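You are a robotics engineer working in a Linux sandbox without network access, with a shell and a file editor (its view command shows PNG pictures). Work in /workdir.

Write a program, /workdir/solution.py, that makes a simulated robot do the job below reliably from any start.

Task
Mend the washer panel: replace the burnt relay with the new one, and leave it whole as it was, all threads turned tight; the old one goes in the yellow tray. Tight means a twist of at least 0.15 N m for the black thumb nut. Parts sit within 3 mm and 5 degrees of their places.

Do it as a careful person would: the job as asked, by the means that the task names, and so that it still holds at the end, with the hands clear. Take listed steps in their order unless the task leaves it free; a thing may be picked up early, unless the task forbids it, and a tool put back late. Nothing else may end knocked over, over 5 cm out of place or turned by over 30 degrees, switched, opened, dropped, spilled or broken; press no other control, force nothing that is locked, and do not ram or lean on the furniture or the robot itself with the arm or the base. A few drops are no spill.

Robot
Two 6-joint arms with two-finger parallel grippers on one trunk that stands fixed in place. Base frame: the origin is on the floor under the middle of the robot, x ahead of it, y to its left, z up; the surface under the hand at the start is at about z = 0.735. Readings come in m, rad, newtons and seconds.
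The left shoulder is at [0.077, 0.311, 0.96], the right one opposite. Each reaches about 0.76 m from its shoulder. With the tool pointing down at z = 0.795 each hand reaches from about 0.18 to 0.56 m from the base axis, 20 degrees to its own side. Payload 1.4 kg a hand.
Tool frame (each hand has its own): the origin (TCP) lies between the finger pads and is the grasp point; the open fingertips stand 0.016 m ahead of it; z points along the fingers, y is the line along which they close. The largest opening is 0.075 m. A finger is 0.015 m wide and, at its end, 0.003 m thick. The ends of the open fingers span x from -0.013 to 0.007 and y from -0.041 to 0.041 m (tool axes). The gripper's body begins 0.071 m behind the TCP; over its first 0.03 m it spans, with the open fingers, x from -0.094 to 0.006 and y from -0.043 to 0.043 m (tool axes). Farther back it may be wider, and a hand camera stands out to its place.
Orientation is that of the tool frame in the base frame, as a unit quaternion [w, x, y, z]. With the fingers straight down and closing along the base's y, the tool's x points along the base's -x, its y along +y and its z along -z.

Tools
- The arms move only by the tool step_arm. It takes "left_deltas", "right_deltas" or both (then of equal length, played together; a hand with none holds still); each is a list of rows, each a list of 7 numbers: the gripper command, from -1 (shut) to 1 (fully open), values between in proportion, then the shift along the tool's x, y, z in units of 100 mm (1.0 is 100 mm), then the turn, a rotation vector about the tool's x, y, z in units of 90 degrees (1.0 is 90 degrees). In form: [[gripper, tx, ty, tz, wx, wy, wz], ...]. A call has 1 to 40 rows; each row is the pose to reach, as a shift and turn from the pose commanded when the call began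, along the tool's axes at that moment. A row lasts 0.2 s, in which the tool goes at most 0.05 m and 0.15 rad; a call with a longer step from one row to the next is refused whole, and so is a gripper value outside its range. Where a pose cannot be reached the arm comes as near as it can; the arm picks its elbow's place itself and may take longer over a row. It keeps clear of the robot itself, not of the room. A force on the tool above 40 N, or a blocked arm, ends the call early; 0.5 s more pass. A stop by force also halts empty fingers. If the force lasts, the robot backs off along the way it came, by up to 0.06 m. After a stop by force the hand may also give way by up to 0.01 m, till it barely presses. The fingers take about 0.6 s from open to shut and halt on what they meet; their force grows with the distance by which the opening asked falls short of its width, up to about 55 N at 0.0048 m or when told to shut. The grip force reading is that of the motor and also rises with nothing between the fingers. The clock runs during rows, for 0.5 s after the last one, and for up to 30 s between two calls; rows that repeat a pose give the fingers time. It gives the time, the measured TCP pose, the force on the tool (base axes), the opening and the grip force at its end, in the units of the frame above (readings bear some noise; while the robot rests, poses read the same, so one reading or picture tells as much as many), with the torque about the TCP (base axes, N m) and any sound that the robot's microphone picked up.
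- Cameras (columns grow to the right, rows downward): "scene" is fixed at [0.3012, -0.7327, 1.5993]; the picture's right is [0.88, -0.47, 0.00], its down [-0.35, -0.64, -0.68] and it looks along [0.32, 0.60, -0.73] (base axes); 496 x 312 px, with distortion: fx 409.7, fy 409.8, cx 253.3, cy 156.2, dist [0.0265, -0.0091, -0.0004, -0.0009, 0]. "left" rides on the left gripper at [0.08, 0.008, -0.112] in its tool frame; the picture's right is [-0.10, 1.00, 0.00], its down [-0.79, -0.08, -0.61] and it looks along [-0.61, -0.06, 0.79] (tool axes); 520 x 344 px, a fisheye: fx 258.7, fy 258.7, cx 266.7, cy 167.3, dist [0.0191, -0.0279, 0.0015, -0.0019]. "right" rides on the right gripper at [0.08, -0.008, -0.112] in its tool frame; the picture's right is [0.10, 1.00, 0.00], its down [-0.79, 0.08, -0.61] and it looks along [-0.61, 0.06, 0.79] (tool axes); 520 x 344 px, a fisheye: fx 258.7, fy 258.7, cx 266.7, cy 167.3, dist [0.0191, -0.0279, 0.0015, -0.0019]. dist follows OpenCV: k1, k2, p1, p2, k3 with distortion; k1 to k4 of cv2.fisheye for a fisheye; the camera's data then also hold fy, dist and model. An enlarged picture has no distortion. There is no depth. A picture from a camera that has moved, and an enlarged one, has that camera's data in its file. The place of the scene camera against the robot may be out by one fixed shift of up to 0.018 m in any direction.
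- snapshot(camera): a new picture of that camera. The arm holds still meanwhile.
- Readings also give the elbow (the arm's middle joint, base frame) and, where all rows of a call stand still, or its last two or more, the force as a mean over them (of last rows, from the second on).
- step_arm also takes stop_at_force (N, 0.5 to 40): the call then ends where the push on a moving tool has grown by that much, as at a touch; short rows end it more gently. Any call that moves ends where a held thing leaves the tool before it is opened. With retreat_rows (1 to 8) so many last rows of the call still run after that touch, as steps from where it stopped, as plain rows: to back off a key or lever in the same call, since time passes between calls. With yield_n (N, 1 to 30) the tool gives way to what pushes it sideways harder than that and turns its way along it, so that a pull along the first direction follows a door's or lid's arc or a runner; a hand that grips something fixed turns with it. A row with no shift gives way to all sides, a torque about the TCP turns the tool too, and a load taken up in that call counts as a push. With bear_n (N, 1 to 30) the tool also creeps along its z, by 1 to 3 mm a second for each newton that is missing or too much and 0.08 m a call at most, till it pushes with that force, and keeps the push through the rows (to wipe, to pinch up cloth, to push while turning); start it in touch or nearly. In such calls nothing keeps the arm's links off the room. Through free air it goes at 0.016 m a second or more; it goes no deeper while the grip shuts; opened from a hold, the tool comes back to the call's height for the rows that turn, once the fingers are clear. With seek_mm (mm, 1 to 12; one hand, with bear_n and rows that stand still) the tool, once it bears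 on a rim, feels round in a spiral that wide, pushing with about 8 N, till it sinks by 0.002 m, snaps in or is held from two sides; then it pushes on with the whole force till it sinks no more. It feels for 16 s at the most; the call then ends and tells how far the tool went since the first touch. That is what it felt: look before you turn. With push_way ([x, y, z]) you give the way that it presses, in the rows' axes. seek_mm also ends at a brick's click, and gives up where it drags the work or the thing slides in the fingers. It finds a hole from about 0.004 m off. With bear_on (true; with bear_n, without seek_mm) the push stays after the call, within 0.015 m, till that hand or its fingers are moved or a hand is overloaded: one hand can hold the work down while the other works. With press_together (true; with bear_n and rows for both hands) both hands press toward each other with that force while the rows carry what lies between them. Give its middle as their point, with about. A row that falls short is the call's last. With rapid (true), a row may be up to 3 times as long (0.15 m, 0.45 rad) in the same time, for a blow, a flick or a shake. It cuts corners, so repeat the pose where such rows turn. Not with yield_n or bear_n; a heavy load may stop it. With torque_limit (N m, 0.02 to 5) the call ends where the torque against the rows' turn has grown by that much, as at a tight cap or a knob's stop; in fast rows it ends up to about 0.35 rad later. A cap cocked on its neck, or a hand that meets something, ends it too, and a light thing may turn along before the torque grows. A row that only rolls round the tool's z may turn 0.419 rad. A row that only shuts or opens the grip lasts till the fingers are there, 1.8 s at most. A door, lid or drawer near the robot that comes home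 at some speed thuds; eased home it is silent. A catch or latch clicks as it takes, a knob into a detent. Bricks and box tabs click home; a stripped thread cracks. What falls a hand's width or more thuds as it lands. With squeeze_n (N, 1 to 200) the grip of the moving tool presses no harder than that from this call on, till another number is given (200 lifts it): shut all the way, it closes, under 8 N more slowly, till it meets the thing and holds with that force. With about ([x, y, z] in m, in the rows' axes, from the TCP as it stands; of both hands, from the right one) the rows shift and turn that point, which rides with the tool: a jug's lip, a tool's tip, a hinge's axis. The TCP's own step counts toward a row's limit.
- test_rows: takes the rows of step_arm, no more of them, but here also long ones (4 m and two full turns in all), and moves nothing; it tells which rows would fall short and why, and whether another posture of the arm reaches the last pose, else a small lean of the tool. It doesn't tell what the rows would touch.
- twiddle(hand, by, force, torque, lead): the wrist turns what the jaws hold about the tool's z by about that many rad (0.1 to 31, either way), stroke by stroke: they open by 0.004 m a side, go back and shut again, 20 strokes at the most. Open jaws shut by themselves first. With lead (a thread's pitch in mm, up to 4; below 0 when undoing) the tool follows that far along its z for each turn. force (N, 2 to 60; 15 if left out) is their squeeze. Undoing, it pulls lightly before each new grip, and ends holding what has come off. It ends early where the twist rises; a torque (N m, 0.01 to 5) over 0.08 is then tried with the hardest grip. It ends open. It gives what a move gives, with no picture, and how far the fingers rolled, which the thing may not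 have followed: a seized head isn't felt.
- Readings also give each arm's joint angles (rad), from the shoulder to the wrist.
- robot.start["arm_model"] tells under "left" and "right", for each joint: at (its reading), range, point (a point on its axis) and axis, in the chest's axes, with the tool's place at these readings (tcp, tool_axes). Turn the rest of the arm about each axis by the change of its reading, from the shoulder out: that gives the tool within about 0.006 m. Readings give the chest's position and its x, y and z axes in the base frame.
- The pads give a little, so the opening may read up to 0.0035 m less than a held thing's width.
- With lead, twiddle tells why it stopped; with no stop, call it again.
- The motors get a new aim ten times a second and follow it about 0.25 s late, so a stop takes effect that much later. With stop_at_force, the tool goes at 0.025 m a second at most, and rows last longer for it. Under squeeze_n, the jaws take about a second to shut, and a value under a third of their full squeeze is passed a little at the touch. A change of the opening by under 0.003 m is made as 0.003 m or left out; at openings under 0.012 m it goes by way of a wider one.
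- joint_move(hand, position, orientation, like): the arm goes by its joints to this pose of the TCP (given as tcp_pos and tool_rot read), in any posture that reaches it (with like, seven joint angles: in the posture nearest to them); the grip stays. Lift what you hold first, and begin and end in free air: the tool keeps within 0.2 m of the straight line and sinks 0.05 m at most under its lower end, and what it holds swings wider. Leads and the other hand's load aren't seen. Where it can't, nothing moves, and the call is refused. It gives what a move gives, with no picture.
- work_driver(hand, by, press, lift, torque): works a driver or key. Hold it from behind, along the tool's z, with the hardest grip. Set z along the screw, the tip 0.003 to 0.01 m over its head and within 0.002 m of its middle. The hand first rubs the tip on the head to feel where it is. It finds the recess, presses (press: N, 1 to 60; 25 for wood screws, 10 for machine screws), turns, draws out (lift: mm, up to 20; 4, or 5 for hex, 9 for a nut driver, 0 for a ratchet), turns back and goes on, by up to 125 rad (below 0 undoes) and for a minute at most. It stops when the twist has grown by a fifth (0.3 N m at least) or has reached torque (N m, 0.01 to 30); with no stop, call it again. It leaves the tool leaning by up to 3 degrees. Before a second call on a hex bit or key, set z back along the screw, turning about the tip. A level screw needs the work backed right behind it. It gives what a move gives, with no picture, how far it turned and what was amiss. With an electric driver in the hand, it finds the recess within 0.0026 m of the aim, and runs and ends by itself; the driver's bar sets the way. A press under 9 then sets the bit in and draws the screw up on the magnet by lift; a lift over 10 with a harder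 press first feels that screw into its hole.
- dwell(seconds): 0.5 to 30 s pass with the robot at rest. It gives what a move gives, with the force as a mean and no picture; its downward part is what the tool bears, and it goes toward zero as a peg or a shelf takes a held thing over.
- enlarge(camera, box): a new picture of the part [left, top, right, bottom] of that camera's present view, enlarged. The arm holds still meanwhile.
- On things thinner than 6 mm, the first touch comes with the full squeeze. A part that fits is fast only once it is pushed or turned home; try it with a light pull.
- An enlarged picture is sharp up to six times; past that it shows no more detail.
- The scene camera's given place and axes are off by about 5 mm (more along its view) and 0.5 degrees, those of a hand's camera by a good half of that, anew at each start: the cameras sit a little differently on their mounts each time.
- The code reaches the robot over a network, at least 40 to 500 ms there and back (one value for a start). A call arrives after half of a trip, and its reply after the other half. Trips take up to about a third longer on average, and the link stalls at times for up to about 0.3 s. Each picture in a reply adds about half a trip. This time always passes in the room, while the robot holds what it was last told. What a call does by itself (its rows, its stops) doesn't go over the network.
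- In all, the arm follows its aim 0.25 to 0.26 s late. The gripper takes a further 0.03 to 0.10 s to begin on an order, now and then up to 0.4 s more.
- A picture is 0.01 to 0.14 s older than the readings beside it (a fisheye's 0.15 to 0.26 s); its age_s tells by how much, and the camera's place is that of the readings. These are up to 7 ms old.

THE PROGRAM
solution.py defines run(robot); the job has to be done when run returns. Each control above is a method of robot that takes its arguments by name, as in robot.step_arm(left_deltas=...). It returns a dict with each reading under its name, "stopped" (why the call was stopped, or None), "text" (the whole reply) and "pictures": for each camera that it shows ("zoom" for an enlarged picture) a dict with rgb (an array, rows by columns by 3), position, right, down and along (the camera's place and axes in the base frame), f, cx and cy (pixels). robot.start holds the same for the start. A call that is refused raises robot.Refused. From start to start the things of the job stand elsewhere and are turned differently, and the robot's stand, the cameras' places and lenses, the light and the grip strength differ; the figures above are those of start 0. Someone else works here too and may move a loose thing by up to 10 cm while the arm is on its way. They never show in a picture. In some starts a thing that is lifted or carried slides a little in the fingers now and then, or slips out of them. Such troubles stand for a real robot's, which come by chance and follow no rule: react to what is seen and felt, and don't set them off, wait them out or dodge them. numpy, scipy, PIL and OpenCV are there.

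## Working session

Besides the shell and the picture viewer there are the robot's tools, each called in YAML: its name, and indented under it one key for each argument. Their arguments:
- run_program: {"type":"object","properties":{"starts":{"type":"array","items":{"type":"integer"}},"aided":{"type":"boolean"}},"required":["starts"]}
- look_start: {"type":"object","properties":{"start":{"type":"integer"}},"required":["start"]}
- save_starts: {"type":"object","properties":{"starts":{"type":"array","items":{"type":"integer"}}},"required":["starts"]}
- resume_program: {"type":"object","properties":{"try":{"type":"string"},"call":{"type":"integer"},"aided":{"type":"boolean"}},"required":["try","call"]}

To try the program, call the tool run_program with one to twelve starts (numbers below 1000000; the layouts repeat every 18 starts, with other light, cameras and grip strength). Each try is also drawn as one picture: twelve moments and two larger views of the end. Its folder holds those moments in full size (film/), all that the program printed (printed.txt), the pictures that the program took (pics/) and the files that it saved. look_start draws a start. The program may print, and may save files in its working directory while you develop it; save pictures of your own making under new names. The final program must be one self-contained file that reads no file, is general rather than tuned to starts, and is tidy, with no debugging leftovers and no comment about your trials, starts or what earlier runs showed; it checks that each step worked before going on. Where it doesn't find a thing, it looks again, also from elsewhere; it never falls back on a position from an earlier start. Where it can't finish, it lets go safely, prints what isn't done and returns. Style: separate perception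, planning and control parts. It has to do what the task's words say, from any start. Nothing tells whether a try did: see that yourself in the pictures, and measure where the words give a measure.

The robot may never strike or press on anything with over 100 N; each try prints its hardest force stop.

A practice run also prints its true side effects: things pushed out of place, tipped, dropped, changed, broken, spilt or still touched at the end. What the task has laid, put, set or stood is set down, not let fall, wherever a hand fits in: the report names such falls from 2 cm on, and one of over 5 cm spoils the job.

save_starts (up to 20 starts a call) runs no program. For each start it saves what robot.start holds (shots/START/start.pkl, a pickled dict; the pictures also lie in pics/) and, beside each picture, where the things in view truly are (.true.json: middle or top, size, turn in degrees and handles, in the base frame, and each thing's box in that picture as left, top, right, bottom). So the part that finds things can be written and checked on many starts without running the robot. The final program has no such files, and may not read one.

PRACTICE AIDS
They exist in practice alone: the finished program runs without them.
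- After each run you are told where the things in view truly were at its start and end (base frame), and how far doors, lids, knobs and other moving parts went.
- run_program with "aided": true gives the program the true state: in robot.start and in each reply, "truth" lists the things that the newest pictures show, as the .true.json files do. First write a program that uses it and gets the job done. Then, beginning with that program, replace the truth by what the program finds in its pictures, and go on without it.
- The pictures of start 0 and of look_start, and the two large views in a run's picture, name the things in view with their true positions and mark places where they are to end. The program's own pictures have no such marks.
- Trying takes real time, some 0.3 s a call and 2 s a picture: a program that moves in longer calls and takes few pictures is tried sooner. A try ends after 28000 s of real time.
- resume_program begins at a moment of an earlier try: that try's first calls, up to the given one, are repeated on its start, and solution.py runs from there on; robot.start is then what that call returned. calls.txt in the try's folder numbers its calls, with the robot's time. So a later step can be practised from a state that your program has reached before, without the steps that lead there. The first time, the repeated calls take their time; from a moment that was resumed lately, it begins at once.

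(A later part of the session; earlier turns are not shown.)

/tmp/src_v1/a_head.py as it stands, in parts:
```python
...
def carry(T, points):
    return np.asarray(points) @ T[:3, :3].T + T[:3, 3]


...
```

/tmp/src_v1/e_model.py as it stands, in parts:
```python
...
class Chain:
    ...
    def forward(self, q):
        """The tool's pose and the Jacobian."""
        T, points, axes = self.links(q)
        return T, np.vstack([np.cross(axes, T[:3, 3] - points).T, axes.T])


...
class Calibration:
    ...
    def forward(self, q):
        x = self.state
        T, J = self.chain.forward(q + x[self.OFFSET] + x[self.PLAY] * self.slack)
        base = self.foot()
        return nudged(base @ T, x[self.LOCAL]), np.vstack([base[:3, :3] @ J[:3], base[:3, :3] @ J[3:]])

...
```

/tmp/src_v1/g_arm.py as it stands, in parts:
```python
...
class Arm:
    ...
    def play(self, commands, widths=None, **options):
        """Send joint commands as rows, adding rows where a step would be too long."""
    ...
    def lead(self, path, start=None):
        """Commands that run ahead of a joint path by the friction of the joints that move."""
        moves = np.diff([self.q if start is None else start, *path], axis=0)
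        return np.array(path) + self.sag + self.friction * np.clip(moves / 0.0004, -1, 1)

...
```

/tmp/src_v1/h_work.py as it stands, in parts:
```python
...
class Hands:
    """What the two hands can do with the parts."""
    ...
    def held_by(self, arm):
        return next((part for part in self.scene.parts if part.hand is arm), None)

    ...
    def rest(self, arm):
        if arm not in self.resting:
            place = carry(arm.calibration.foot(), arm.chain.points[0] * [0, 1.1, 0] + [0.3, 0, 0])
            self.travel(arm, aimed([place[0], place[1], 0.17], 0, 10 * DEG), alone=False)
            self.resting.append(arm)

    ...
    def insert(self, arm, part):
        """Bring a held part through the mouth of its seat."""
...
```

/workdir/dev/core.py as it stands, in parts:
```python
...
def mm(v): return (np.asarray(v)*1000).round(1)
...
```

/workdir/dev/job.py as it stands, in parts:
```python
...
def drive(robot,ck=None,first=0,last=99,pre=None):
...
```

```bash
cd /workdir; cat /tmp/pp.py; grep -n -i "left the\|slip\|lost\|stopp" runs/040_start142/calls.txt | head; sed -n 125,215p runs/040_start142/calls.txt | cut -c1-130; ls runs/040_start142/pics | grep zoom.png | tr '\n' ' '
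```

```text
import sys,cv2,glob,numpy as np
run=sys.argv[1];ims=[]
for n in sys.argv[2:]:
    f=f'/workdir/runs/{run}/pics/{int(n):03d}_zoom.png';im=cv2.imread(f)
    if im is None: continue
    im=cv2.resize(im,(400,400),interpolation=cv2.INTER_AREA);cv2.putText(im,n,(5,20),0,.6,(0,255,255),2);ims.append(im)
while len(ims)%4: ims.append(ims[0]*0)
cv2.imwrite('/tmp/m.png',np.vstack([np.hstack(ims[i:i+4]) for i in range(0,len(ims),4)]))
125 368.6 s step_arm
126 369.7 s dwell
127 369.8 s enlarge
128 369.9 s enlarge
129 376.2 s step_arm
130 377.3 s dwell
131 377.4 s enlarge
132 377.5 s enlarge
133 380.3 s step_arm
134 381.9 s step_arm
135 384.7 s step_arm
136 385.8 s dwell
137 385.9 s enlarge
138 386.0 s enlarge
139 391.2 s step_arm
140 393.4 s step_arm
141 394.4 s step_arm
142 395.4 s step_arm
143 397.6 s step_arm
144 404.1 s step_arm
145 405.2 s dwell
146 405.3 s enlarge
147 407.4 s step_arm
148 409.9 s step_arm
149 411.4 s step_arm
150 413.1 s step_arm
151 414.6 s step_arm
152 416.2 s step_arm
153 417.8 s step_arm
154 422.2 s step_arm
155 424.8 s step_arm
156 428.0 s step_arm
157 429.0 s step_arm
158 431.4 s step_arm
159 432.4 s step_arm
160 434.6 s step_arm
161 435.7 s dwell
162 435.7 s enlarge
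163 440.6 s step_arm
164 441.7 s dwell
165 441.8 s enlarge
166 443.4 s enlarge
167 449.0 s step_arm
168 450.1 s dwell
169 450.2 s enlarge
170 452.5 s enlarge
171 455.6 s step_arm
172 456.7 s dwell
173 456.8 s enlarge
174 462.4 s step_arm
175 463.5 s dwell
176 463.6 s enlarge
177 465.5 s enlarge
178 471.1 s step_arm
179 472.2 s dwell
180 472.3 s enlarge
181 477.0 s step_arm
182 479.4 s step_arm
183 480.6 s step_arm
184 481.4 s step_arm
185 483.8 s step_arm
186 485.6 s step_arm
187 486.7 s dwell
188 486.8 s enlarge
189 493.6 s step_arm
190 494.7 s dwell
191 494.8 s enlarge
192 496.9 s enlarge
193 499.6 s step_arm
194 500.7 s dwell
195 500.8 s enlarge
196 502.3 s enlarge
197 506.1 s step_arm
198 507.2 s dwell
199 507.3 s enlarge
200 513.2 s step_arm
201 514.3 s dwell
202 514.4 s enlarge
203 515.8 s enlarge
204 520.8 s step_arm
205 521.9 s dwell
206 522.0 s enlarge
207 524.1 s enlarge
208 524.3 s enlarge
209 526.8 s step_arm
210 527.9 s dwell
211 527.9 s enlarge
212 529.4 s enlarge
213 533.3 s step_arm
214 534.4 s dwell
215 534.5 s enlarge
004_zoom.png 006_zoom.png 010_zoom.png 013_zoom.png 017_zoom.png 018_zoom.png 023_zoom.png 024_zoom.png 030_zoom.png 031_zoom.png 042_zoom.png 064_zoom.png 065_zoom.png 077_zoom.png 078_zoom.png 109_zoom.png 110_zoom.png 113_zoom.png 114_zoom.png 120_zoom.png 121_zoom.png 132_zoom.png 133_zoom.png 161_zoom.png 162_zoom.png 165_zoom.png 166_zoom.png 171_zoom.png 172_zoom.png 181_zoom.png 199_zoom.png 202_zoom.png 203_zoom.png 206_zoom.png 207_zoom.png 210_zoom.png 214_zoom.png 215_zoom.png 218_zoom.png 226_zoom.png 230_zoom.png 231_zoom.png 234_zoom.png 235_zoom.png 238_zoom.png 242_zoom.png 243_zoom.png 246_zoom.png 247_zoom.png 248_zoom.png 251_zoom.png 252_zoom.png 255_zoom.png 259_zoom.png 260_zoom.png 263_zoom.png 264_zoom.png 267_zoom.png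 268_zoom.png 271_zoom.png 274_zoom.png 275_zoom.png 279_zoom.png 280_zoom.png 283_zoom.png 284_zoom.png 287_zoom.png 290_zoom.png 291_zoom.png 295_zoom.png 296_zoom.png 299_zoom.png 300_zoom.png 303_zoom.png 304_zoom.png 305_zoom.png 306_zoom.png 309_zoom.png 310_zoom.png 313_zoom.png 314_zoom.png 318_zoom.png 319_zoom.png 322_zoom.png 323_zoom.png 324_zoom.png 325_zoom.png 331_zoom.png 334_zoom.png 335_zoom.png 339_zoom.png 340_zoom.png 343_zoom.png 346_zoom.png 347_zoom.png 361_zoom.png 362_zoom.png 368_zoom.png 369_zoom.png 378_zoom.png 379_zoom.png 386_zoom.png 401_zoom.png 402_zoom.png 413_zoom.png 414_zoom.png 425_zoom.png 426_zoom.png 433_zoom.png 434_zoom.png 438_zoom.png 439_zoom.png 444_zoom.png 445_zoom.png 448_zoom.png 449_zoom.png 457_zoom.png 458_zoom.png 471_zoom.png 472_zoom.png 475_zoom.png 476_zoom.png 479_zoom.png 480_zoom.png 488_zoom.png 489_zoom.png 492_zoom.png 493_zoom.png 509_zoom.png 510_zoom.png 513_zoom.png 514_zoom.png 523_zoom.png 524_zoom.png 529_zoom.png 530_zoom.png 533_zoom.png 539_zoom.png 542_zoom.png 545_zoom.png 563_zoom.png 565_zoom.png 568_zoom.png 575_zoom.png 580_zoom.png 585_zoom.png 586_zoom.png 587_zoom.png 588_zoom.png 589_zoom.png 592_zoom.png 593_zoom.png 594_zoom.png 595_zoom.png 596_zoom.png 602_zoom.png 603_zoom.png 606_zoom.png 607_zoom.png 615_zoom.png 616_zoom.png 622_zoom.png 623_zoom.png 653_zoom.png 654_zoom.png 658_zoom.png 659_zoom.png 669_zoom.png 670_zoom.png 673_zoom.png 674_zoom.png 686_zoom.png 687_zoom.png 693_zoom.png 694_zoom.png 726_zoom.png 727_zoom.png 730_zoom.png 731_zoom.png 736_zoom.png 737_zoom.png 740_zoom.png 741_zoom.png 747_zoom.png 748_zoom.png 760_zoom.png 761_zoom.png 
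```

```bash
cd /workdir; python /tmp/pp.py 040_start142 181 199 202 203 206 210 214 218 226 230 234 238 242 246 251 255
```

```text
(no output)
```

View /tmp/m.png

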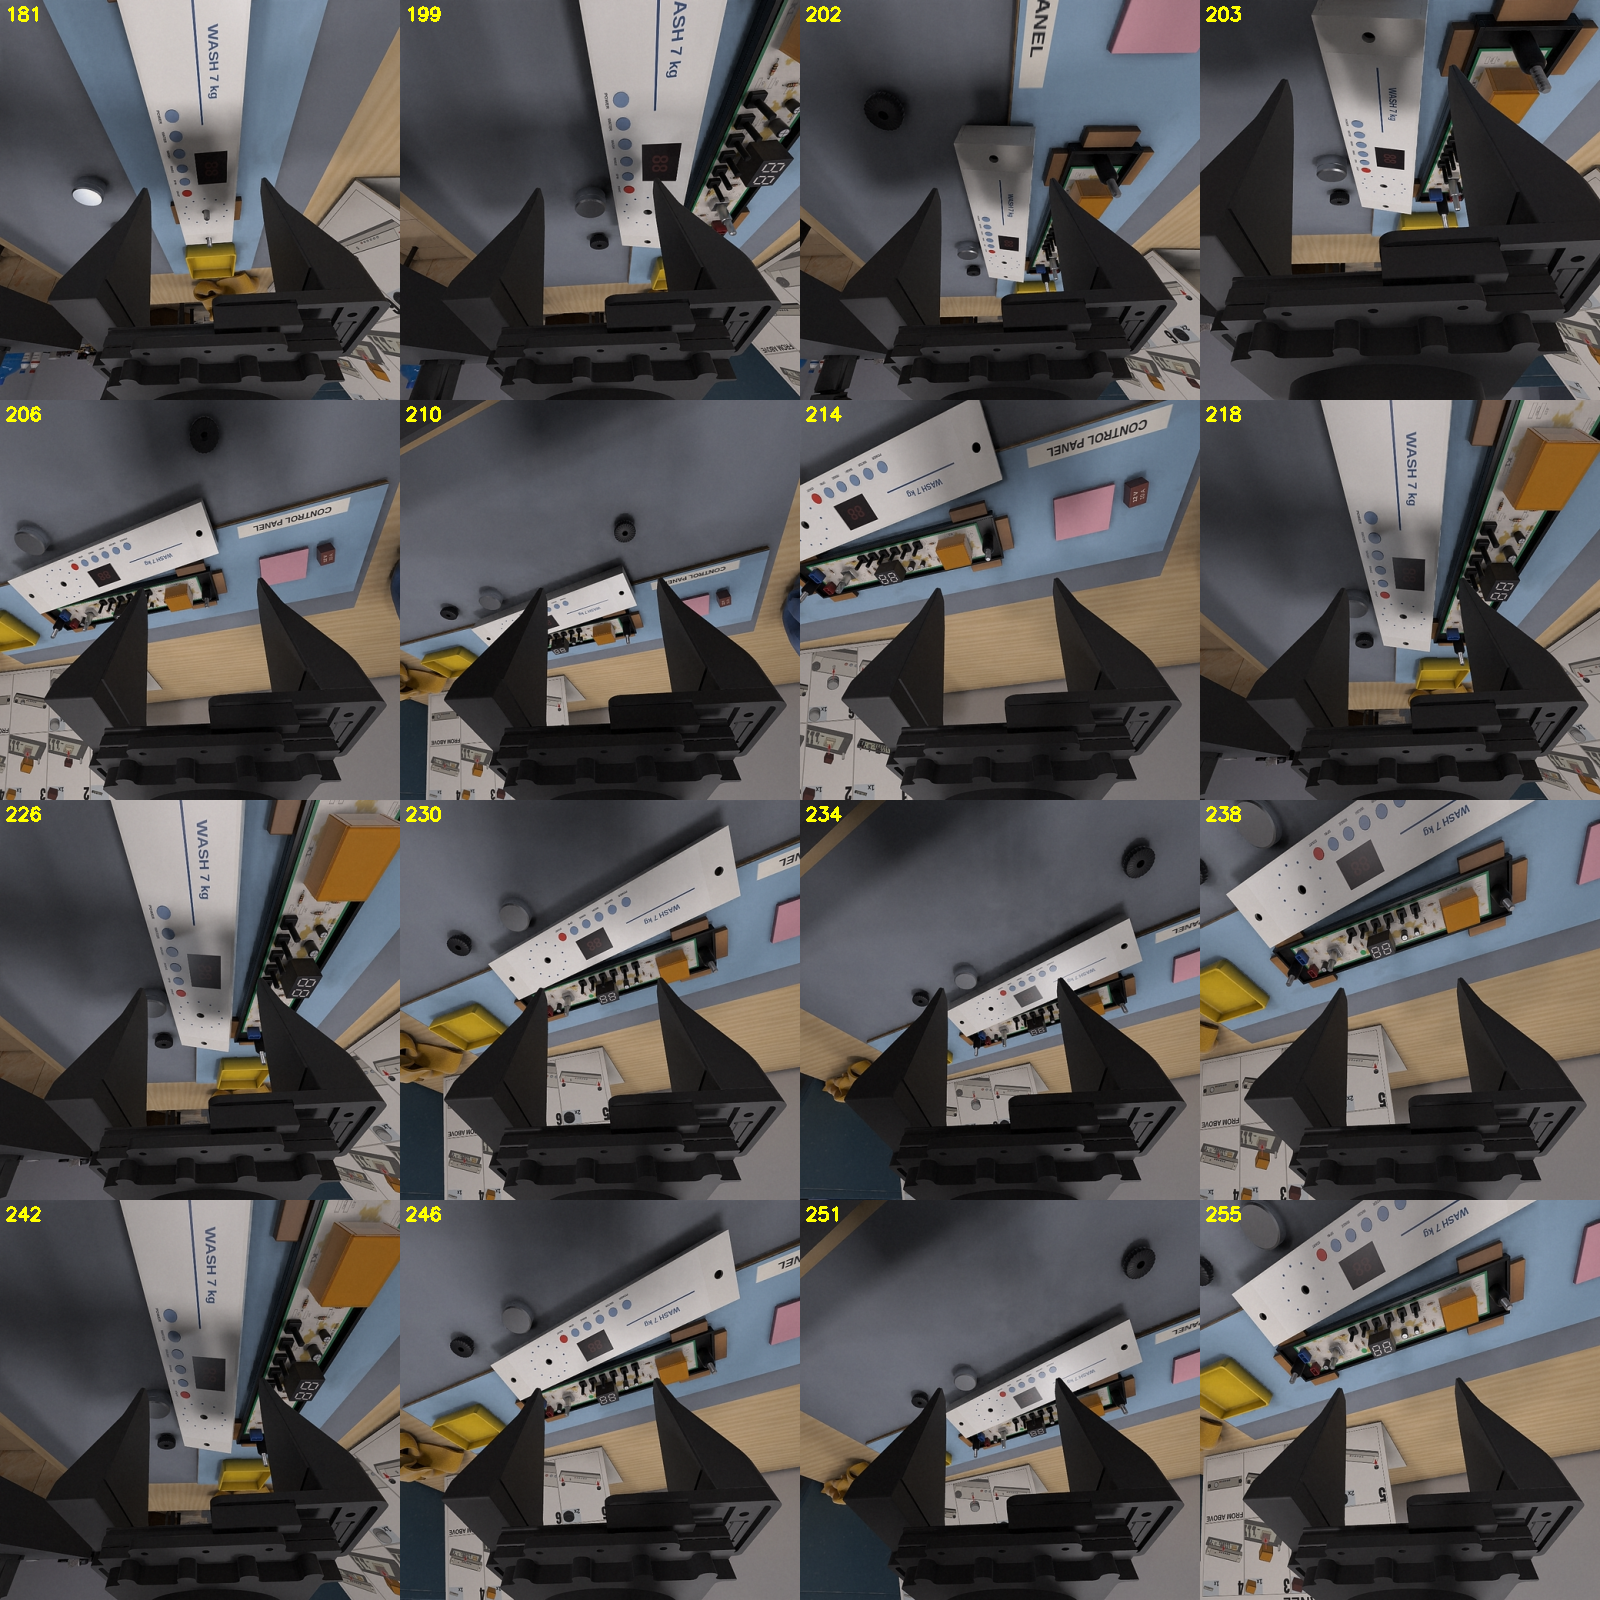

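```bash
cd /workdir; cat tools/dev.sh; cat > dev/drops.py <<'E'
from job import *
import job as J
STATE=dict(p=0.0,done=set(),rng=None,only=None)
_travel=Hands.travel;_follow=Arm.follow
def travel(self,arm,target,alone=True):
    part=self.held_by(arm)
    if alone: self.rest(arm.partner)
    key=part and (part.name,sys._getframe(1).f_code.co_name)
    if part and key not in STATE['done'] and np.linalg.norm(gap(target,arm.tool)[:2])>0.05:
        STATE['done'].add(key)
        if STATE['rng'].random()<STATE['p'] and (STATE['only'] is None or part.name in STATE['only']): arm.drop=(key,STATE['rng'].uniform(0.15,0.7))
    return _travel(self,arm,target,alone)
def follow(self,path,free=True):
    d=self.__dict__.pop('drop',None)
    if d is None: return _follow(self,path,free)
    c=self.lead(path);k=int(d[1]*len(c));w=[0.0]*(len(c)+3);w[k:k+3]=[min(FULL_OPENING,self.opening+0.01)]*3
    print('>>>> DROP',d,'at',mm(carry(self.calibration.forward(path[min(k+2,len(c)-1)])[0],TIP)),flush=True)
    return self.play([*c,c[-1],c[-1],c[-1]]+[c[-1]]*3,w+[0.0]*3)
Hands.travel=travel;Arm.follow=follow
def drops(robot,p,only=None,ck=None,first=0,last=99):
    STATE.update(p=p,only=only,rng=np.random.default_rng(int(robot.start['pictures']['scene']['rgb'].sum())))
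    LIMIT[0]=9
    drive(robot,ck,first,last)
E
cat > solution.py <<'E'
import sys;sys.path.insert(0,'/workdir/dev')
from drops import *
def run(robot): drops(robot,0.3)
E
python -c "import solution"
```

```text
#!/bin/bash
# freeze the present source so that edits during a run do no harm
cd /workdir; printf "import sys;sys.path.insert(0,'/workdir/dev')\nfrom job import *\ndef run(robot): drive(robot$1)\n" > solution.py
```

run_program:
  starts: [200,201,202,204,205,206,207,208,210,211,212,214]
  aided: true

```text
start 200: the program ran to its end; ended at 848 s after 420 calls; force stops 0; side effects: none; picture: runs/042_start200/film.png
truly, at the start (base frame, m): white fascia middle [0.48, -0.065, 0.768], turned -90.0 degrees; new relay middle [0.441, 0.206, 0.752], turned 112.0 degrees; black thumb nut middle [0.48, 0.057, 0.787], turned -90.0 degrees; black thumb nut middle [0.48, -0.187, 0.787], turned -90.0 degrees; programme knob middle [0.48, -0.131, 0.789], turned -90.0 degrees; scrap top [0.464, -0.276, 0.748], turned 70.0 degrees; yellow tray middle [0.464, -0.276, 0.755], turned 70.0 degrees; control panel housing middle [0.48, -0.065, 0.768], turned -90.0 degrees; panel kit board middle [0.48, -0.065, 0.743], turned -90.0 degrees; blue t-shirt middle [0.526, 0.417, 0.781], its own corners (two of the hem, then the upper outer ends) [[0.569, 0.515, 0.737], [0.55, 0.483, 0.736], [0.486, 0.514, 0.766], [0.5, 0.513, 0.739]], the middle of its top edge [0.505, 0.358, 0.814], 12% lying open; yellow towel middle [0.509, -0.537, 0.759], its own corners [[0.527, -0.453, 0.738], [0.583, -0.543, 0.74], [0.541, -0.687, 0.748], [0.532, -0.472, 0.775]], 24% lying open
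truly, at the end (base frame, m): amber splash hood middle [0.355, 0.021, 0.746], turned -90.0 degrees; white fascia middle [0.277, -0.068, 0.747], turned -90.0 degrees; new relay middle [0.388, 0.332, 0.743], turned -143.0 degrees; black thumb nut middle [0.355, 0.088, 0.742], turned -81.0 degrees; black thumb nut middle [0.351, -0.216, 0.742], turned -87.0 degrees; programme knob middle [0.352, -0.127, 0.744], turned -90.0 degrees; burnt relay middle [0.468, -0.276, 0.756], turned -91.0 degrees; scrap top [0.465, -0.276, 0.748], turned 70.0 degrees; control panel housing middle [0.482, -0.066, 0.768], turned -90.0 degrees; panel kit board middle [0.481, -0.065, 0.743], turned -90.0 degrees; yellow tray middle [0.465, -0.276, 0.755], turned 70.0 degrees; yellow towel middle [0.509, -0.537, 0.759], its own corners [[0.527, -0.453, 0.738], [0.583, -0.543, 0.74], [0.541, -0.687, 0.748], [0.532, -0.472, 0.775]], 24% lying open; blue t-shirt middle [0.526, 0.417, 0.781], its own corners (two of the hem, then the upper outer ends) [[0.569, 0.515, 0.737], [0.55, 0.483, 0.736], [0.486, 0.514, 0.766], [0.5, 0.513, 0.739]], the middle of its top edge [0.505, 0.358, 0.814], 12% lying open
FAILED step 9 ['the left hand has lost what it held', 'the left hand has lost what it held', 'the new relay could not be taken', 'the new relay could not be taken']

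start 201: the program ran to its end; ended at 562 s after 251 calls; force stops 0; side effects: none; picture: runs/042_start201/film.png
truly, at the start (base frame, m): white fascia middle [0.53, -0.015, 0.768], turned -90.0 degrees; new relay middle [0.437, 0.226, 0.743], turned 67.0 degrees; black thumb nut middle [0.53, 0.107, 0.787], turned -90.0 degrees; black thumb nut middle [0.53, -0.137, 0.787], turned -90.0 degrees; programme knob middle [0.53, -0.081, 0.789], turned -90.0 degrees; scrap top [0.559, -0.227, 0.748], turned 121.0 degrees; yellow tray middle [0.559, -0.227, 0.755], turned 121.0 degrees; control panel housing middle [0.53, -0.015, 0.768], turned -90.0 degrees; panel kit board middle [0.53, -0.015, 0.743], turned -90.0 degrees; yellow towel middle [0.559, -0.487, 0.759], its own corners [[0.577, -0.403, 0.738], [0.633, -0.493, 0.74], [0.591, -0.637, 0.748], [0.582, -0.422, 0.775]], 24% lying open
truly, at the end (base frame, m): amber splash hood middle [0.406, 0.065, 0.751], turned 50.0 degrees; white fascia middle [0.325, -0.019, 0.747], turned -90.0 degrees; new relay middle [0.437, 0.226, 0.743], turned 67.0 degrees; black thumb nut middle [0.404, 0.137, 0.742], turned -100.0 degrees; black thumb nut middle [0.402, -0.166, 0.742], turned -90.0 degrees; programme knob middle [0.401, -0.077, 0.744], turned -92.0 degrees; burnt relay middle [0.53, 0.066, 0.763], turned -90.0 degrees; scrap top [0.559, -0.227, 0.748], turned 120.0 degrees; yellow tray middle [0.559, -0.227, 0.755], turned 120.0 degrees; yellow towel middle [0.559, -0.487, 0.759], its own corners [[0.577, -0.403, 0.738], [0.633, -0.493, 0.74], [0.591, -0.637, 0.748], [0.582, -0.422, 0.775]], 24% lying open; control panel housing middle [0.529, -0.016, 0.768], turned -90.0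 degrees; panel kit board middle [0.53, -0.016, 0.743], turned -90.0 degrees; blue t-shirt middle [0.576, 0.467, 0.781], its own corners (two of the hem, then the upper outer ends) [[0.619, 0.565, 0.737], [0.6, 0.533, 0.736], [0.536, 0.564, 0.766], [0.55, 0.563, 0.739]], the middle of its top edge [0.555, 0.408, 0.814], 12% lying open
FAILED step 6 ['the right hand has lost what it held', 'the left hand has lost what it held', 'the hood is out of reach', 'the hood is out of reach', 'the hood is out of reach']

start 202: the program ran to its end; ended at 1917 s after 805 calls; force stops 0; side effects: none; picture: runs/042_start202/film.png
truly, at the start (base frame, m): white fascia middle [0.48, 0.085, 0.768], turned -90.0 degrees; new relay middle [0.404, 0.365, 0.752], turned -145.0 degrees; black thumb nut middle [0.48, 0.207, 0.787], turned -90.0 degrees; black thumb nut middle [0.48, -0.037, 0.787], turned -90.0 degrees; programme knob middle [0.48, 0.019, 0.789], turned -90.0 degrees; scrap top [0.48, -0.17, 0.748], turned -90.0 degrees; control panel housing middle [0.48, 0.085, 0.768], turned -90.0 degrees; panel kit board middle [0.48, 0.085, 0.743], turned -90.0 degrees; yellow tray middle [0.48, -0.17, 0.755], turned -90.0 degrees; blue t-shirt middle [0.526, 0.567, 0.781], its own corners (two of the hem, then the upper outer ends) [[0.569, 0.665, 0.737], [0.55, 0.633, 0.736], [0.486, 0.664, 0.766], [0.5, 0.663, 0.739]], the middle of its top edge [0.505, 0.508, 0.814], 12% lying open
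truly, at the end (base frame, m): white fascia middle [0.482, 0.085, 0.768], turned -90.0 degrees; new relay middle [0.481, 0.167, 0.763], turned -90.0 degrees; black thumb nut middle [0.481, 0.207, 0.787], turned 38.0 degrees; black thumb nut middle [0.355, -0.067, 0.742], turned -85.0 degrees; programme knob middle [0.355, 0.024, 0.744], turned -89.0 degrees; burnt relay middle [0.477, -0.169, 0.756], turned -90.0 degrees; scrap top [0.481, -0.17, 0.748], turned -90.0 degrees; control panel housing middle [0.481, 0.085, 0.768], turned -90.0 degrees; panel kit board middle [0.481, 0.085, 0.743], turned -90.0 degrees; yellow towel middle [0.509, -0.387, 0.759], its own corners [[0.527, -0.303, 0.738], [0.583, -0.393, 0.74], [0.541, -0.537, 0.748], [0.532, -0.322, 0.775]], 24% lying open; yellow tray middle [0.481, -0.17, 0.755], turned -90.0 degrees; blue t-shirt middle [0.526, 0.567, 0.781], its own corners (two of the hem, then the upper outer ends) [[0.569, 0.665, 0.737], [0.55, 0.633, 0.736], [0.486, 0.664, 0.766], [0.5, 0.663, 0.739]], the middle of its top edge [0.505, 0.508, 0.814], 12% lying open; insulating tape middle [0.6, -0.64, 0.969], turned 0.0 degrees
FAILED step 12 ['the right hand has lost what it held', 'the left hand has lost what it held', 'the left nut is not tight', 'the left nut is not tight', 'the left nut is not tight', 'the left nut is not tight']

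start 204: the program ran to its end; ended at 713 s after 289 calls; force stops 0; side effects: none; picture: runs/042_start204/film.png
truly, at the start (base frame, m): white fascia middle [0.48, -0.065, 0.768], turned -90.0 degrees; new relay middle [0.495, 0.252, 0.752], turned 178.0 degrees; black thumb nut middle [0.48, 0.057, 0.787], turned -90.0 degrees; black thumb nut middle [0.48, -0.187, 0.787], turned -90.0 degrees; programme knob middle [0.48, -0.131, 0.789], turned -90.0 degrees; scrap top [0.48, -0.32, 0.748], turned -90.0 degrees; control panel housing middle [0.48, -0.065, 0.768], turned -90.0 degrees; panel kit board middle [0.48, -0.065, 0.743], turned -90.0 degrees; yellow tray middle [0.48, -0.32, 0.755], turned -90.0 degrees; blue t-shirt middle [0.526, 0.417, 0.781], its own corners (two of the hem, then the upper outer ends) [[0.569, 0.515, 0.737], [0.55, 0.483, 0.736], [0.486, 0.514, 0.766], [0.5, 0.513, 0.739]], the middle of its top edge [0.505, 0.358, 0.814], 12% lying open
truly, at the end (base frame, m): amber splash hood middle [0.48, 0.016, 0.763], turned -90.0 degrees; white fascia middle [0.384, -0.078, 0.761], turned -92.0 degrees; new relay middle [0.495, 0.252, 0.752], turned 178.0 degrees; black thumb nut middle [0.352, 0.09, 0.742], turned -76.0 degrees; black thumb nut middle [0.354, -0.216, 0.742], turned -83.0 degrees; programme knob middle [0.352, -0.129, 0.744], turned -93.0 degrees; scrap top [0.48, -0.32, 0.748], turned -90.0 degrees; yellow tray middle [0.48, -0.32, 0.755], turned -90.0 degrees; control panel housing middle [0.48, -0.066, 0.768], turned -90.0 degrees; panel kit board middle [0.48, -0.065, 0.743], turned -90.0 degrees; yellow towel middle [0.509, -0.537, 0.759], its own corners [[0.527, -0.453, 0.738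], [0.583, -0.543, 0.74], [0.541, -0.687, 0.748], [0.532, -0.472, 0.775]], 24% lying open
FAILED step 5 ['the right hand has lost what it held', 'the right hand has lost what it held', 'the fascia was not found', 'the fascia was not found', 'the fascia was not found']

start 205: the program ran to its end; ended at 2607 s after 1148 calls; force stops 0; side effects: none; picture: runs/042_start205/film.png
truly, at the start (base frame, m): white fascia middle [0.48, -0.065, 0.768], turned -90.0 degrees; new relay middle [0.512, 0.205, 0.752], turned 0.0 degrees; black thumb nut middle [0.48, 0.057, 0.787], turned -90.0 degrees; black thumb nut middle [0.48, -0.187, 0.787], turned -90.0 degrees; programme knob middle [0.48, -0.131, 0.789], turned -90.0 degrees; scrap top [0.48, -0.32, 0.748], turned -90.0 degrees; yellow tray middle [0.48, -0.32, 0.755], turned -90.0 degrees; control panel housing middle [0.48, -0.065, 0.768], turned -90.0 degrees; panel kit board middle [0.48, -0.065, 0.743], turned -90.0 degrees; blue t-shirt middle [0.526, 0.417, 0.781], its own corners (two of the hem, then the upper outer ends) [[0.569, 0.515, 0.737], [0.55, 0.483, 0.736], [0.486, 0.514, 0.766], [0.5, 0.513, 0.739]], the middle of its top edge [0.505, 0.358, 0.814], 12% lying open; yellow towel middle [0.509, -0.537, 0.759], its own corners [[0.527, -0.453, 0.738], [0.583, -0.543, 0.74], [0.541, -0.687, 0.748], [0.532, -0.472, 0.775]], 24% lying open; control panel leaflet middle [0.764, -0.296, 0.868], turned -80.0 degrees
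truly, at the end (base frame, m): 
FAILED step 10 ['the right hand has lost what it held', 'the left hand has lost what it held', 'the new relay does not go into its seat', 'the left hand has lost what it held', 'the hood does not go into its seat', 'the hood does not go into its seat', 'the hood does not go into its seat']

start 206: the program ran to its end; ended at 406 s after 264 calls; force stops 0; side effects: none; picture: runs/042_start206/film.png
truly, at the start (base frame, m): white fascia middle [0.48, 0.035, 0.768], turned -90.0 degrees; new relay middle [0.475, 0.36, 0.752], turned -125.0 degrees; black thumb nut middle [0.48, 0.157, 0.787], turned -90.0 degrees; black thumb nut middle [0.48, -0.087, 0.787], turned -90.0 degrees; programme knob middle [0.48, -0.031, 0.789], turned -90.0 degrees; scrap top [0.501, -0.181, 0.748], turned 95.0 degrees; control panel housing middle [0.48, 0.035, 0.768], turned -90.0 degrees; yellow towel middle [0.509, -0.437, 0.759], its own corners [[0.527, -0.353, 0.738], [0.583, -0.443, 0.74], [0.541, -0.587, 0.748], [0.532, -0.372, 0.775]], 24% lying open; panel kit board middle [0.48, 0.035, 0.743], turned -90.0 degrees; yellow tray middle [0.501, -0.181, 0.755], turned 95.0 degrees; insulating tape middle [0.6, -0.69, 0.969], turned 0.0 degrees
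truly, at the end (base frame, m): white fascia middle [0.481, 0.035, 0.768], turned -90.0 degrees; new relay middle [0.476, 0.36, 0.752], turned -125.0 degrees; black thumb nut middle [0.481, 0.157, 0.787], turned -90.0 degrees; black thumb nut middle [0.368, -0.113, 0.745], turned -83.0 degrees; programme knob middle [0.353, -0.026, 0.744], turned -90.0 degrees; scrap top [0.501, -0.181, 0.748], turned 95.0 degrees; blue t-shirt middle [0.526, 0.517, 0.781], its own corners (two of the hem, then the upper outer ends) [[0.569, 0.615, 0.737], [0.55, 0.583, 0.736], [0.486, 0.614, 0.766], [0.5, 0.613, 0.739]], the middle of its top edge [0.505, 0.458, 0.814], 12% lying open; yellow tray middle [0.501, -0.181, 0.755], turned 95.0 degrees; yellow towel middle [0.509, -0.437, 0.759], its own corners [[0.527, -0.353, 0.738], [0.583, -0.443, 0.74], [0.541, -0.587, 0.748], [0.532, -0.372, 0.775]], 24% lying open; panel kit board middle [0.48, 0.035, 0.743], turned -90.0 degrees; control panel housing middle [0.481, 0.035, 0.768], turned -90.0 degrees
FAILED step 3 ['the right hand has lost what it held', 'the right hand was stopped on its way', 'the right hand was stopped on its way', 'the right hand was stopped on its way']

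start 207: the program ran to its end; ended at 648 s after 276 calls; force stops 0; side effects: none; picture: runs/042_start207/film.png
truly, at the start (base frame, m): white fascia middle [0.48, -0.015, 0.768], turned -90.0 degrees; new relay middle [0.43, 0.197, 0.752], turned -21.0 degrees; black thumb nut middle [0.48, 0.107, 0.787], turned -90.0 degrees; black thumb nut middle [0.48, -0.137, 0.787], turned -90.0 degrees; programme knob middle [0.48, -0.081, 0.789], turned -90.0 degrees; scrap top [0.48, -0.27, 0.748], turned -90.0 degrees; control panel housing middle [0.48, -0.015, 0.768], turned -90.0 degrees; yellow tray middle [0.48, -0.27, 0.755], turned -90.0 degrees; panel kit board middle [0.48, -0.015, 0.743], turned -90.0 degrees
truly, at the end (base frame, m): amber splash hood middle [0.343, 0.057, 0.751], turned 100.0 degrees; white fascia middle [0.275, -0.017, 0.747], turned -90.0 degrees; new relay middle [0.431, 0.196, 0.752], turned -21.0 degrees; black thumb nut middle [0.354, 0.136, 0.742], turned -76.0 degrees; black thumb nut middle [0.353, -0.167, 0.742], turned -101.0 degrees; programme knob middle [0.354, -0.078, 0.744], turned -89.0 degrees; burnt relay middle [0.48, 0.066, 0.763], turned -90.0 degrees; scrap top [0.481, -0.27, 0.748], turned -90.0 degrees; control panel housing middle [0.48, -0.016, 0.768], turned -90.0 degrees; panel kit board middle [0.48, -0.016, 0.743], turned -90.0 degrees; yellow tray middle [0.481, -0.27, 0.755], turned -90.0 degrees; yellow towel middle [0.509, -0.487, 0.759], its own corners [[0.527, -0.403, 0.738], [0.583, -0.493, 0.74], [0.541, -0.637, 0.748], [0.532, -0.422, 0.775]], 24% lying open; blue t-shirt middle [0.526, 0.467, 0.781], its own corners (two of the hem, then the upper outer ends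) [[0.569, 0.565, 0.737], [0.55, 0.533, 0.736], [0.486, 0.564, 0.766], [0.5, 0.563, 0.739]], the middle of its top edge [0.505, 0.408, 0.814], 12% lying open
FAILED step 6 ['the right hand has lost what it held', 'the left hand has lost what it held', 'the hood is out of reach', 'the hood is out of reach', 'the hood is out of reach']

start 208: the program ran to its end; ended at 756 s after 368 calls; force stops 0; side effects: none; picture: runs/042_start208/film.png
truly, at the start (base frame, m): white fascia middle [0.53, 0.085, 0.768], turned -90.0 degrees; new relay middle [0.48, 0.356, 0.752], turned 45.0 degrees; black thumb nut middle [0.53, 0.207, 0.787], turned -90.0 degrees; black thumb nut middle [0.53, -0.037, 0.787], turned -90.0 degrees; programme knob middle [0.53, 0.019, 0.789], turned -90.0 degrees; scrap top [0.526, -0.127, 0.748], turned -71.0 degrees; control panel housing middle [0.53, 0.085, 0.768], turned -90.0 degrees; yellow tray middle [0.526, -0.127, 0.755], turned -71.0 degrees; panel kit board middle [0.53, 0.085, 0.743], turned -90.0 degrees
truly, at the end (base frame, m): white fascia middle [0.53, 0.082, 0.768], turned -90.0 degrees; new relay middle [0.481, 0.354, 0.752], turned 45.0 degrees; black thumb nut middle [0.443, 0.2, 0.748], turned 173.0 degrees; black thumb nut middle [0.405, -0.069, 0.742], turned -44.0 degrees; programme knob middle [0.405, 0.022, 0.744], turned -90.0 degrees; scrap top [0.526, -0.129, 0.748], turned -71.0 degrees; control panel housing middle [0.53, 0.083, 0.768], turned -90.0 degrees; panel kit board middle [0.53, 0.082, 0.743], turned -90.0 degrees; yellow towel middle [0.559, -0.387, 0.759], its own corners [[0.577, -0.303, 0.738], [0.633, -0.393, 0.74], [0.591, -0.537, 0.748], [0.582, -0.322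, 0.775]], 24% lying open; yellow tray middle [0.526, -0.129, 0.755], turned -71.0 degrees; blue t-shirt middle [0.576, 0.567, 0.781], its own corners (two of the hem, then the upper outer ends) [[0.619, 0.665, 0.737], [0.6, 0.633, 0.736], [0.536, 0.664, 0.766], [0.55, 0.663, 0.739]], the middle of its top edge [0.555, 0.508, 0.814], 12% lying open
FAILED step 4 ['the left hand has lost what it held', 'the left nut could not be approached', 'the left nut could not be approached', 'the left nut could not be approached']

start 210: the program ran to its end; ended at 305 s after 220 calls; force stops 0; side effects: none; picture: runs/042_start210/film.png
truly, at the start (base frame, m): white fascia middle [0.48, -0.015, 0.768], turned -90.0 degrees; new relay middle [0.385, 0.229, 0.743], turned 75.0 degrees; black thumb nut middle [0.48, 0.107, 0.787], turned -90.0 degrees; black thumb nut middle [0.48, -0.137, 0.787], turned -90.0 degrees; programme knob middle [0.48, -0.081, 0.789], turned -90.0 degrees; scrap top [0.458, -0.234, 0.748], turned 23.0 degrees; yellow towel middle [0.509, -0.487, 0.759], its own corners [[0.527, -0.403, 0.738], [0.583, -0.493, 0.74], [0.541, -0.637, 0.748], [0.532, -0.422, 0.775]], 24% lying open; blue t-shirt middle [0.526, 0.467, 0.781], its own corners (two of the hem, then the upper outer ends) [[0.569, 0.565, 0.737], [0.55, 0.533, 0.736], [0.486, 0.564, 0.766], [0.5, 0.563, 0.739]], the middle of its top edge [0.505, 0.408, 0.814], 12% lying open; yellow tray middle [0.458, -0.234, 0.755], turned 23.0 degrees; insulating tape middle [0.6, -0.74, 0.969], turned 0.0 degrees
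truly, at the end (base frame, m): white fascia middle [0.481, -0.016, 0.768], turned -90.0 degrees; new relay middle [0.385, 0.229, 0.743], turned 75.0 degrees; black thumb nut middle [0.481, 0.106, 0.787], turned -90.0 degrees; black thumb nut middle [0.481, -0.138, 0.787], turned -90.0 degrees; programme knob middle [0.382, -0.015, 0.751], turned 84.0 degrees; scrap top [0.459, -0.234, 0.748], turned 23.0 degrees; yellow tray middle [0.459, -0.234, 0.755], turned 23.0 degrees; blue t-shirt middle [0.526, 0.467, 0.781], its own corners (two of the hem, then the upper outer ends) [[0.569, 0.565, 0.737], [0.55, 0.533, 0.736], [0.486, 0.564, 0.766], [0.5, 0.563, 0.739]], the middle of its top edge [0.505, 0.408, 0.814], 12% lying open; control panel housing middle [0.481, -0.016, 0.768], turned -90.0 degrees; panel kit board middle [0.481, -0.015, 0.743], turned -90.0 degrees; yellow towel middle [0.509, -0.487, 0.759], its own corners [[0.527, -0.403, 0.738], [0.583, -0.493, 0.74], [0.541, -0.637, 0.748], [0.532, -0.422, 0.775]], 24% lying open
FAILED step 2 ['the right hand has lost what it held', 'the right hand was stopped on its way', 'the right hand was stopped on its way', 'the right hand was stopped on its way']

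start 211: the program ran to its end; ended at 914 s after 516 calls; force stops 0; side effects: none; picture: runs/042_start211/film.png
truly, at the start (base frame, m): white fascia middle [0.53, -0.015, 0.768], turned -90.0 degrees; new relay middle [0.481, 0.233, 0.752], turned -97.0 degrees; black thumb nut middle [0.53, 0.107, 0.787], turned -90.0 degrees; black thumb nut middle [0.53, -0.137, 0.787], turned -90.0 degrees; programme knob middle [0.53, -0.081, 0.789], turned -90.0 degrees; scrap top [0.528, -0.221, 0.748], turned 10.0 degrees; control panel housing middle [0.53, -0.015, 0.768], turned -90.0 degrees; panel kit board middle [0.53, -0.015, 0.743], turned -90.0 degrees; yellow towel middle [0.559, -0.487, 0.759], its own corners [[0.577, -0.403, 0.738], [0.633, -0.493, 0.74], [0.591, -0.637, 0.748], [0.582, -0.422, 0.775]], 24% lying open; yellow tray middle [0.528, -0.221, 0.755], turned 10.0 degrees
truly, at the end (base frame, m): white fascia middle [0.53, -0.017, 0.768], turned -90.0 degrees; new relay middle [0.481, 0.233, 0.752], turned -97.0 degrees; black thumb nut middle [0.53, 0.106, 0.793], turned -80.0 degrees; black thumb nut middle [0.403, -0.167, 0.742], turned -85.0 degrees; programme knob middle [0.404, -0.075, 0.744], turned 100.0 degrees; scrap top [0.528, -0.221, 0.748], turned 10.0 degrees; control panel housing middle [0.53, -0.016, 0.768], turned -90.0 degrees; panel kit board middle [0.53, -0.015, 0.743], turned -90.0 degrees; blue t-shirt middle [0.576, 0.467, 0.781], its own corners (two of the hem, then the upper outer ends) [[0.619, 0.565, 0.737], [0.6, 0.533, 0.736], [0.536, 0.564, 0.766], [0.55, 0.563, 0.739]], the middle of its top edge [0.555, 0.408, 0.814], 12% lying open; yellow tray middle [0.528, -0.221, 0.755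], turned 10.0 degrees
FAILED step 4 ['the right hand has lost what it held', 'the left hand has lost what it held', 'the left nut was not found', 'the left nut was not found', 'the left nut was not found']

start 212: the program ran to its end; ended at 754 s after 365 calls; force stops 0; side effects: none; picture: runs/042_start212/film.png
truly, at the start (base frame, m): white fascia middle [0.48, 0.035, 0.768], turned -90.0 degrees; new relay middle [0.503, 0.323, 0.752], turned -29.0 degrees; black thumb nut middle [0.48, 0.157, 0.787], turned -90.0 degrees; black thumb nut middle [0.48, -0.087, 0.787], turned -90.0 degrees; programme knob middle [0.48, -0.031, 0.789], turned -90.0 degrees; scrap top [0.455, -0.177, 0.748], turned 126.0 degrees; control panel housing middle [0.48, 0.035, 0.768], turned -90.0 degrees; panel kit board middle [0.48, 0.035, 0.743], turned -90.0 degrees; yellow tray middle [0.455, -0.177, 0.755], turned 126.0 degrees; blue t-shirt middle [0.526, 0.517, 0.781], its own corners (two of the hem, then the upper outer ends) [[0.569, 0.615, 0.737], [0.55, 0.583, 0.736], [0.486, 0.614, 0.766], [0.5, 0.613, 0.739]], the middle of its top edge [0.505, 0.458, 0.814], 12% lying open
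truly, at the end (base frame, m): amber splash hood middle [0.482, 0.117, 0.763], turned -90.0 degrees; white fascia middle [0.203, 0.087, 0.747], turned -90.0 degrees; new relay middle [0.482, 0.117, 0.763], turned -91.0 degrees; black thumb nut middle [0.353, 0.186, 0.742], turned -84.0 degrees; black thumb nut middle [0.354, -0.117, 0.742], turned -96.0 degrees; programme knob middle [0.354, -0.03, 0.744], turned -90.0 degrees; burnt relay middle [0.455, -0.173, 0.756], turned -90.0 degrees; scrap top [0.456, -0.177, 0.748], turned 126.0 degrees; yellow towel middle [0.509, -0.437, 0.759], its own corners [[0.527, -0.353, 0.738], [0.583, -0.443, 0.74], [0.541, -0.587, 0.748], [0.532, -0.372, 0.775]], 24% lying open; yellow tray middle [0.456, -0.177, 0.755], turned 126.0 degrees; control panel housing middle [0.481, 0.035, 0.768], turned -90.0 degrees; panel kit board middle [0.481, 0.035, 0.743], turned -90.0 degrees
FAILED step 11 ['the right hand has lost what it held', 'the left hand has lost what it held', 'the left hand was stopped on its way', 'the left hand was stopped on its way', 'the left hand was stopped on its way', 'the left hand was stopped on its way']

start 214: the program ran to its end; ended at 854 s after 437 calls; force stops 0; side effects: none; picture: runs/042_start214/film.png
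truly, at the start (base frame, m): white fascia middle [0.48, 0.035, 0.768], turned -90.0 degrees; new relay middle [0.467, 0.314, 0.752], turned -174.0 degrees; black thumb nut middle [0.48, 0.157, 0.787], turned -90.0 degrees; black thumb nut middle [0.48, -0.087, 0.787], turned -90.0 degrees; programme knob middle [0.48, -0.031, 0.789], turned -90.0 degrees; scrap top [0.48, -0.22, 0.748], turned -90.0 degrees; yellow towel middle [0.509, -0.437, 0.759], its own corners [[0.527, -0.353, 0.738], [0.583, -0.443, 0.74], [0.541, -0.587, 0.748], [0.532, -0.372, 0.775]], 24% lying open; control panel housing middle [0.48, 0.035, 0.768], turned -90.0 degrees; panel kit board middle [0.48, 0.035, 0.743], turned -90.0 degrees; yellow tray middle [0.48, -0.22, 0.755], turned -90.0 degrees; insulating tape middle [0.6, -0.69, 0.969], turned 0.0 degrees
truly, at the end (base frame, m): amber splash hood middle [0.354, 0.12, 0.746], turned -90.0 degrees; white fascia middle [0.275, 0.036, 0.747], turned -90.0 degrees; new relay middle [0.476, 0.245, 0.758], turned -148.0 degrees; black thumb nut middle [0.35, 0.186, 0.742], turned -84.0 degrees; black thumb nut middle [0.353, -0.118, 0.742], turned -91.0 degrees; programme knob middle [0.353, -0.028, 0.744], turned -90.0 degrees; burnt relay middle [0.479, -0.219, 0.756], turned -90.0 degrees; scrap top [0.481, -0.22, 0.748], turned -90.0 degrees; control panel housing middle [0.481, 0.034, 0.768], turned -90.0 degrees; panel kit board middle [0.481, 0.035, 0.743], turned -90.0 degrees; yellow tray middle [0.481, -0.22, 0.755], turned -90.0 degrees; yellow towel middle [0.509, -0.437, 0.759], its own corners [[0.527, -0.353, 0.738], [0.583, -0.443, 0.74], [0.541, -0.587, 0.748], [0.532, -0.372, 0.775]], 24% lying open; blue t-shirt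 middle [0.526, 0.517, 0.781], its own corners (two of the hem, then the upper outer ends) [[0.569, 0.615, 0.737], [0.55, 0.583, 0.736], [0.486, 0.614, 0.766], [0.5, 0.613, 0.739]], the middle of its top edge [0.505, 0.458, 0.814], 12% lying open
FAILED step 9 ['the left hand has lost what it held', 'the left hand has lost what it held', 'the new relay could not be taken', 'the new relay could not be taken', 'the new relay could not be taken']
```

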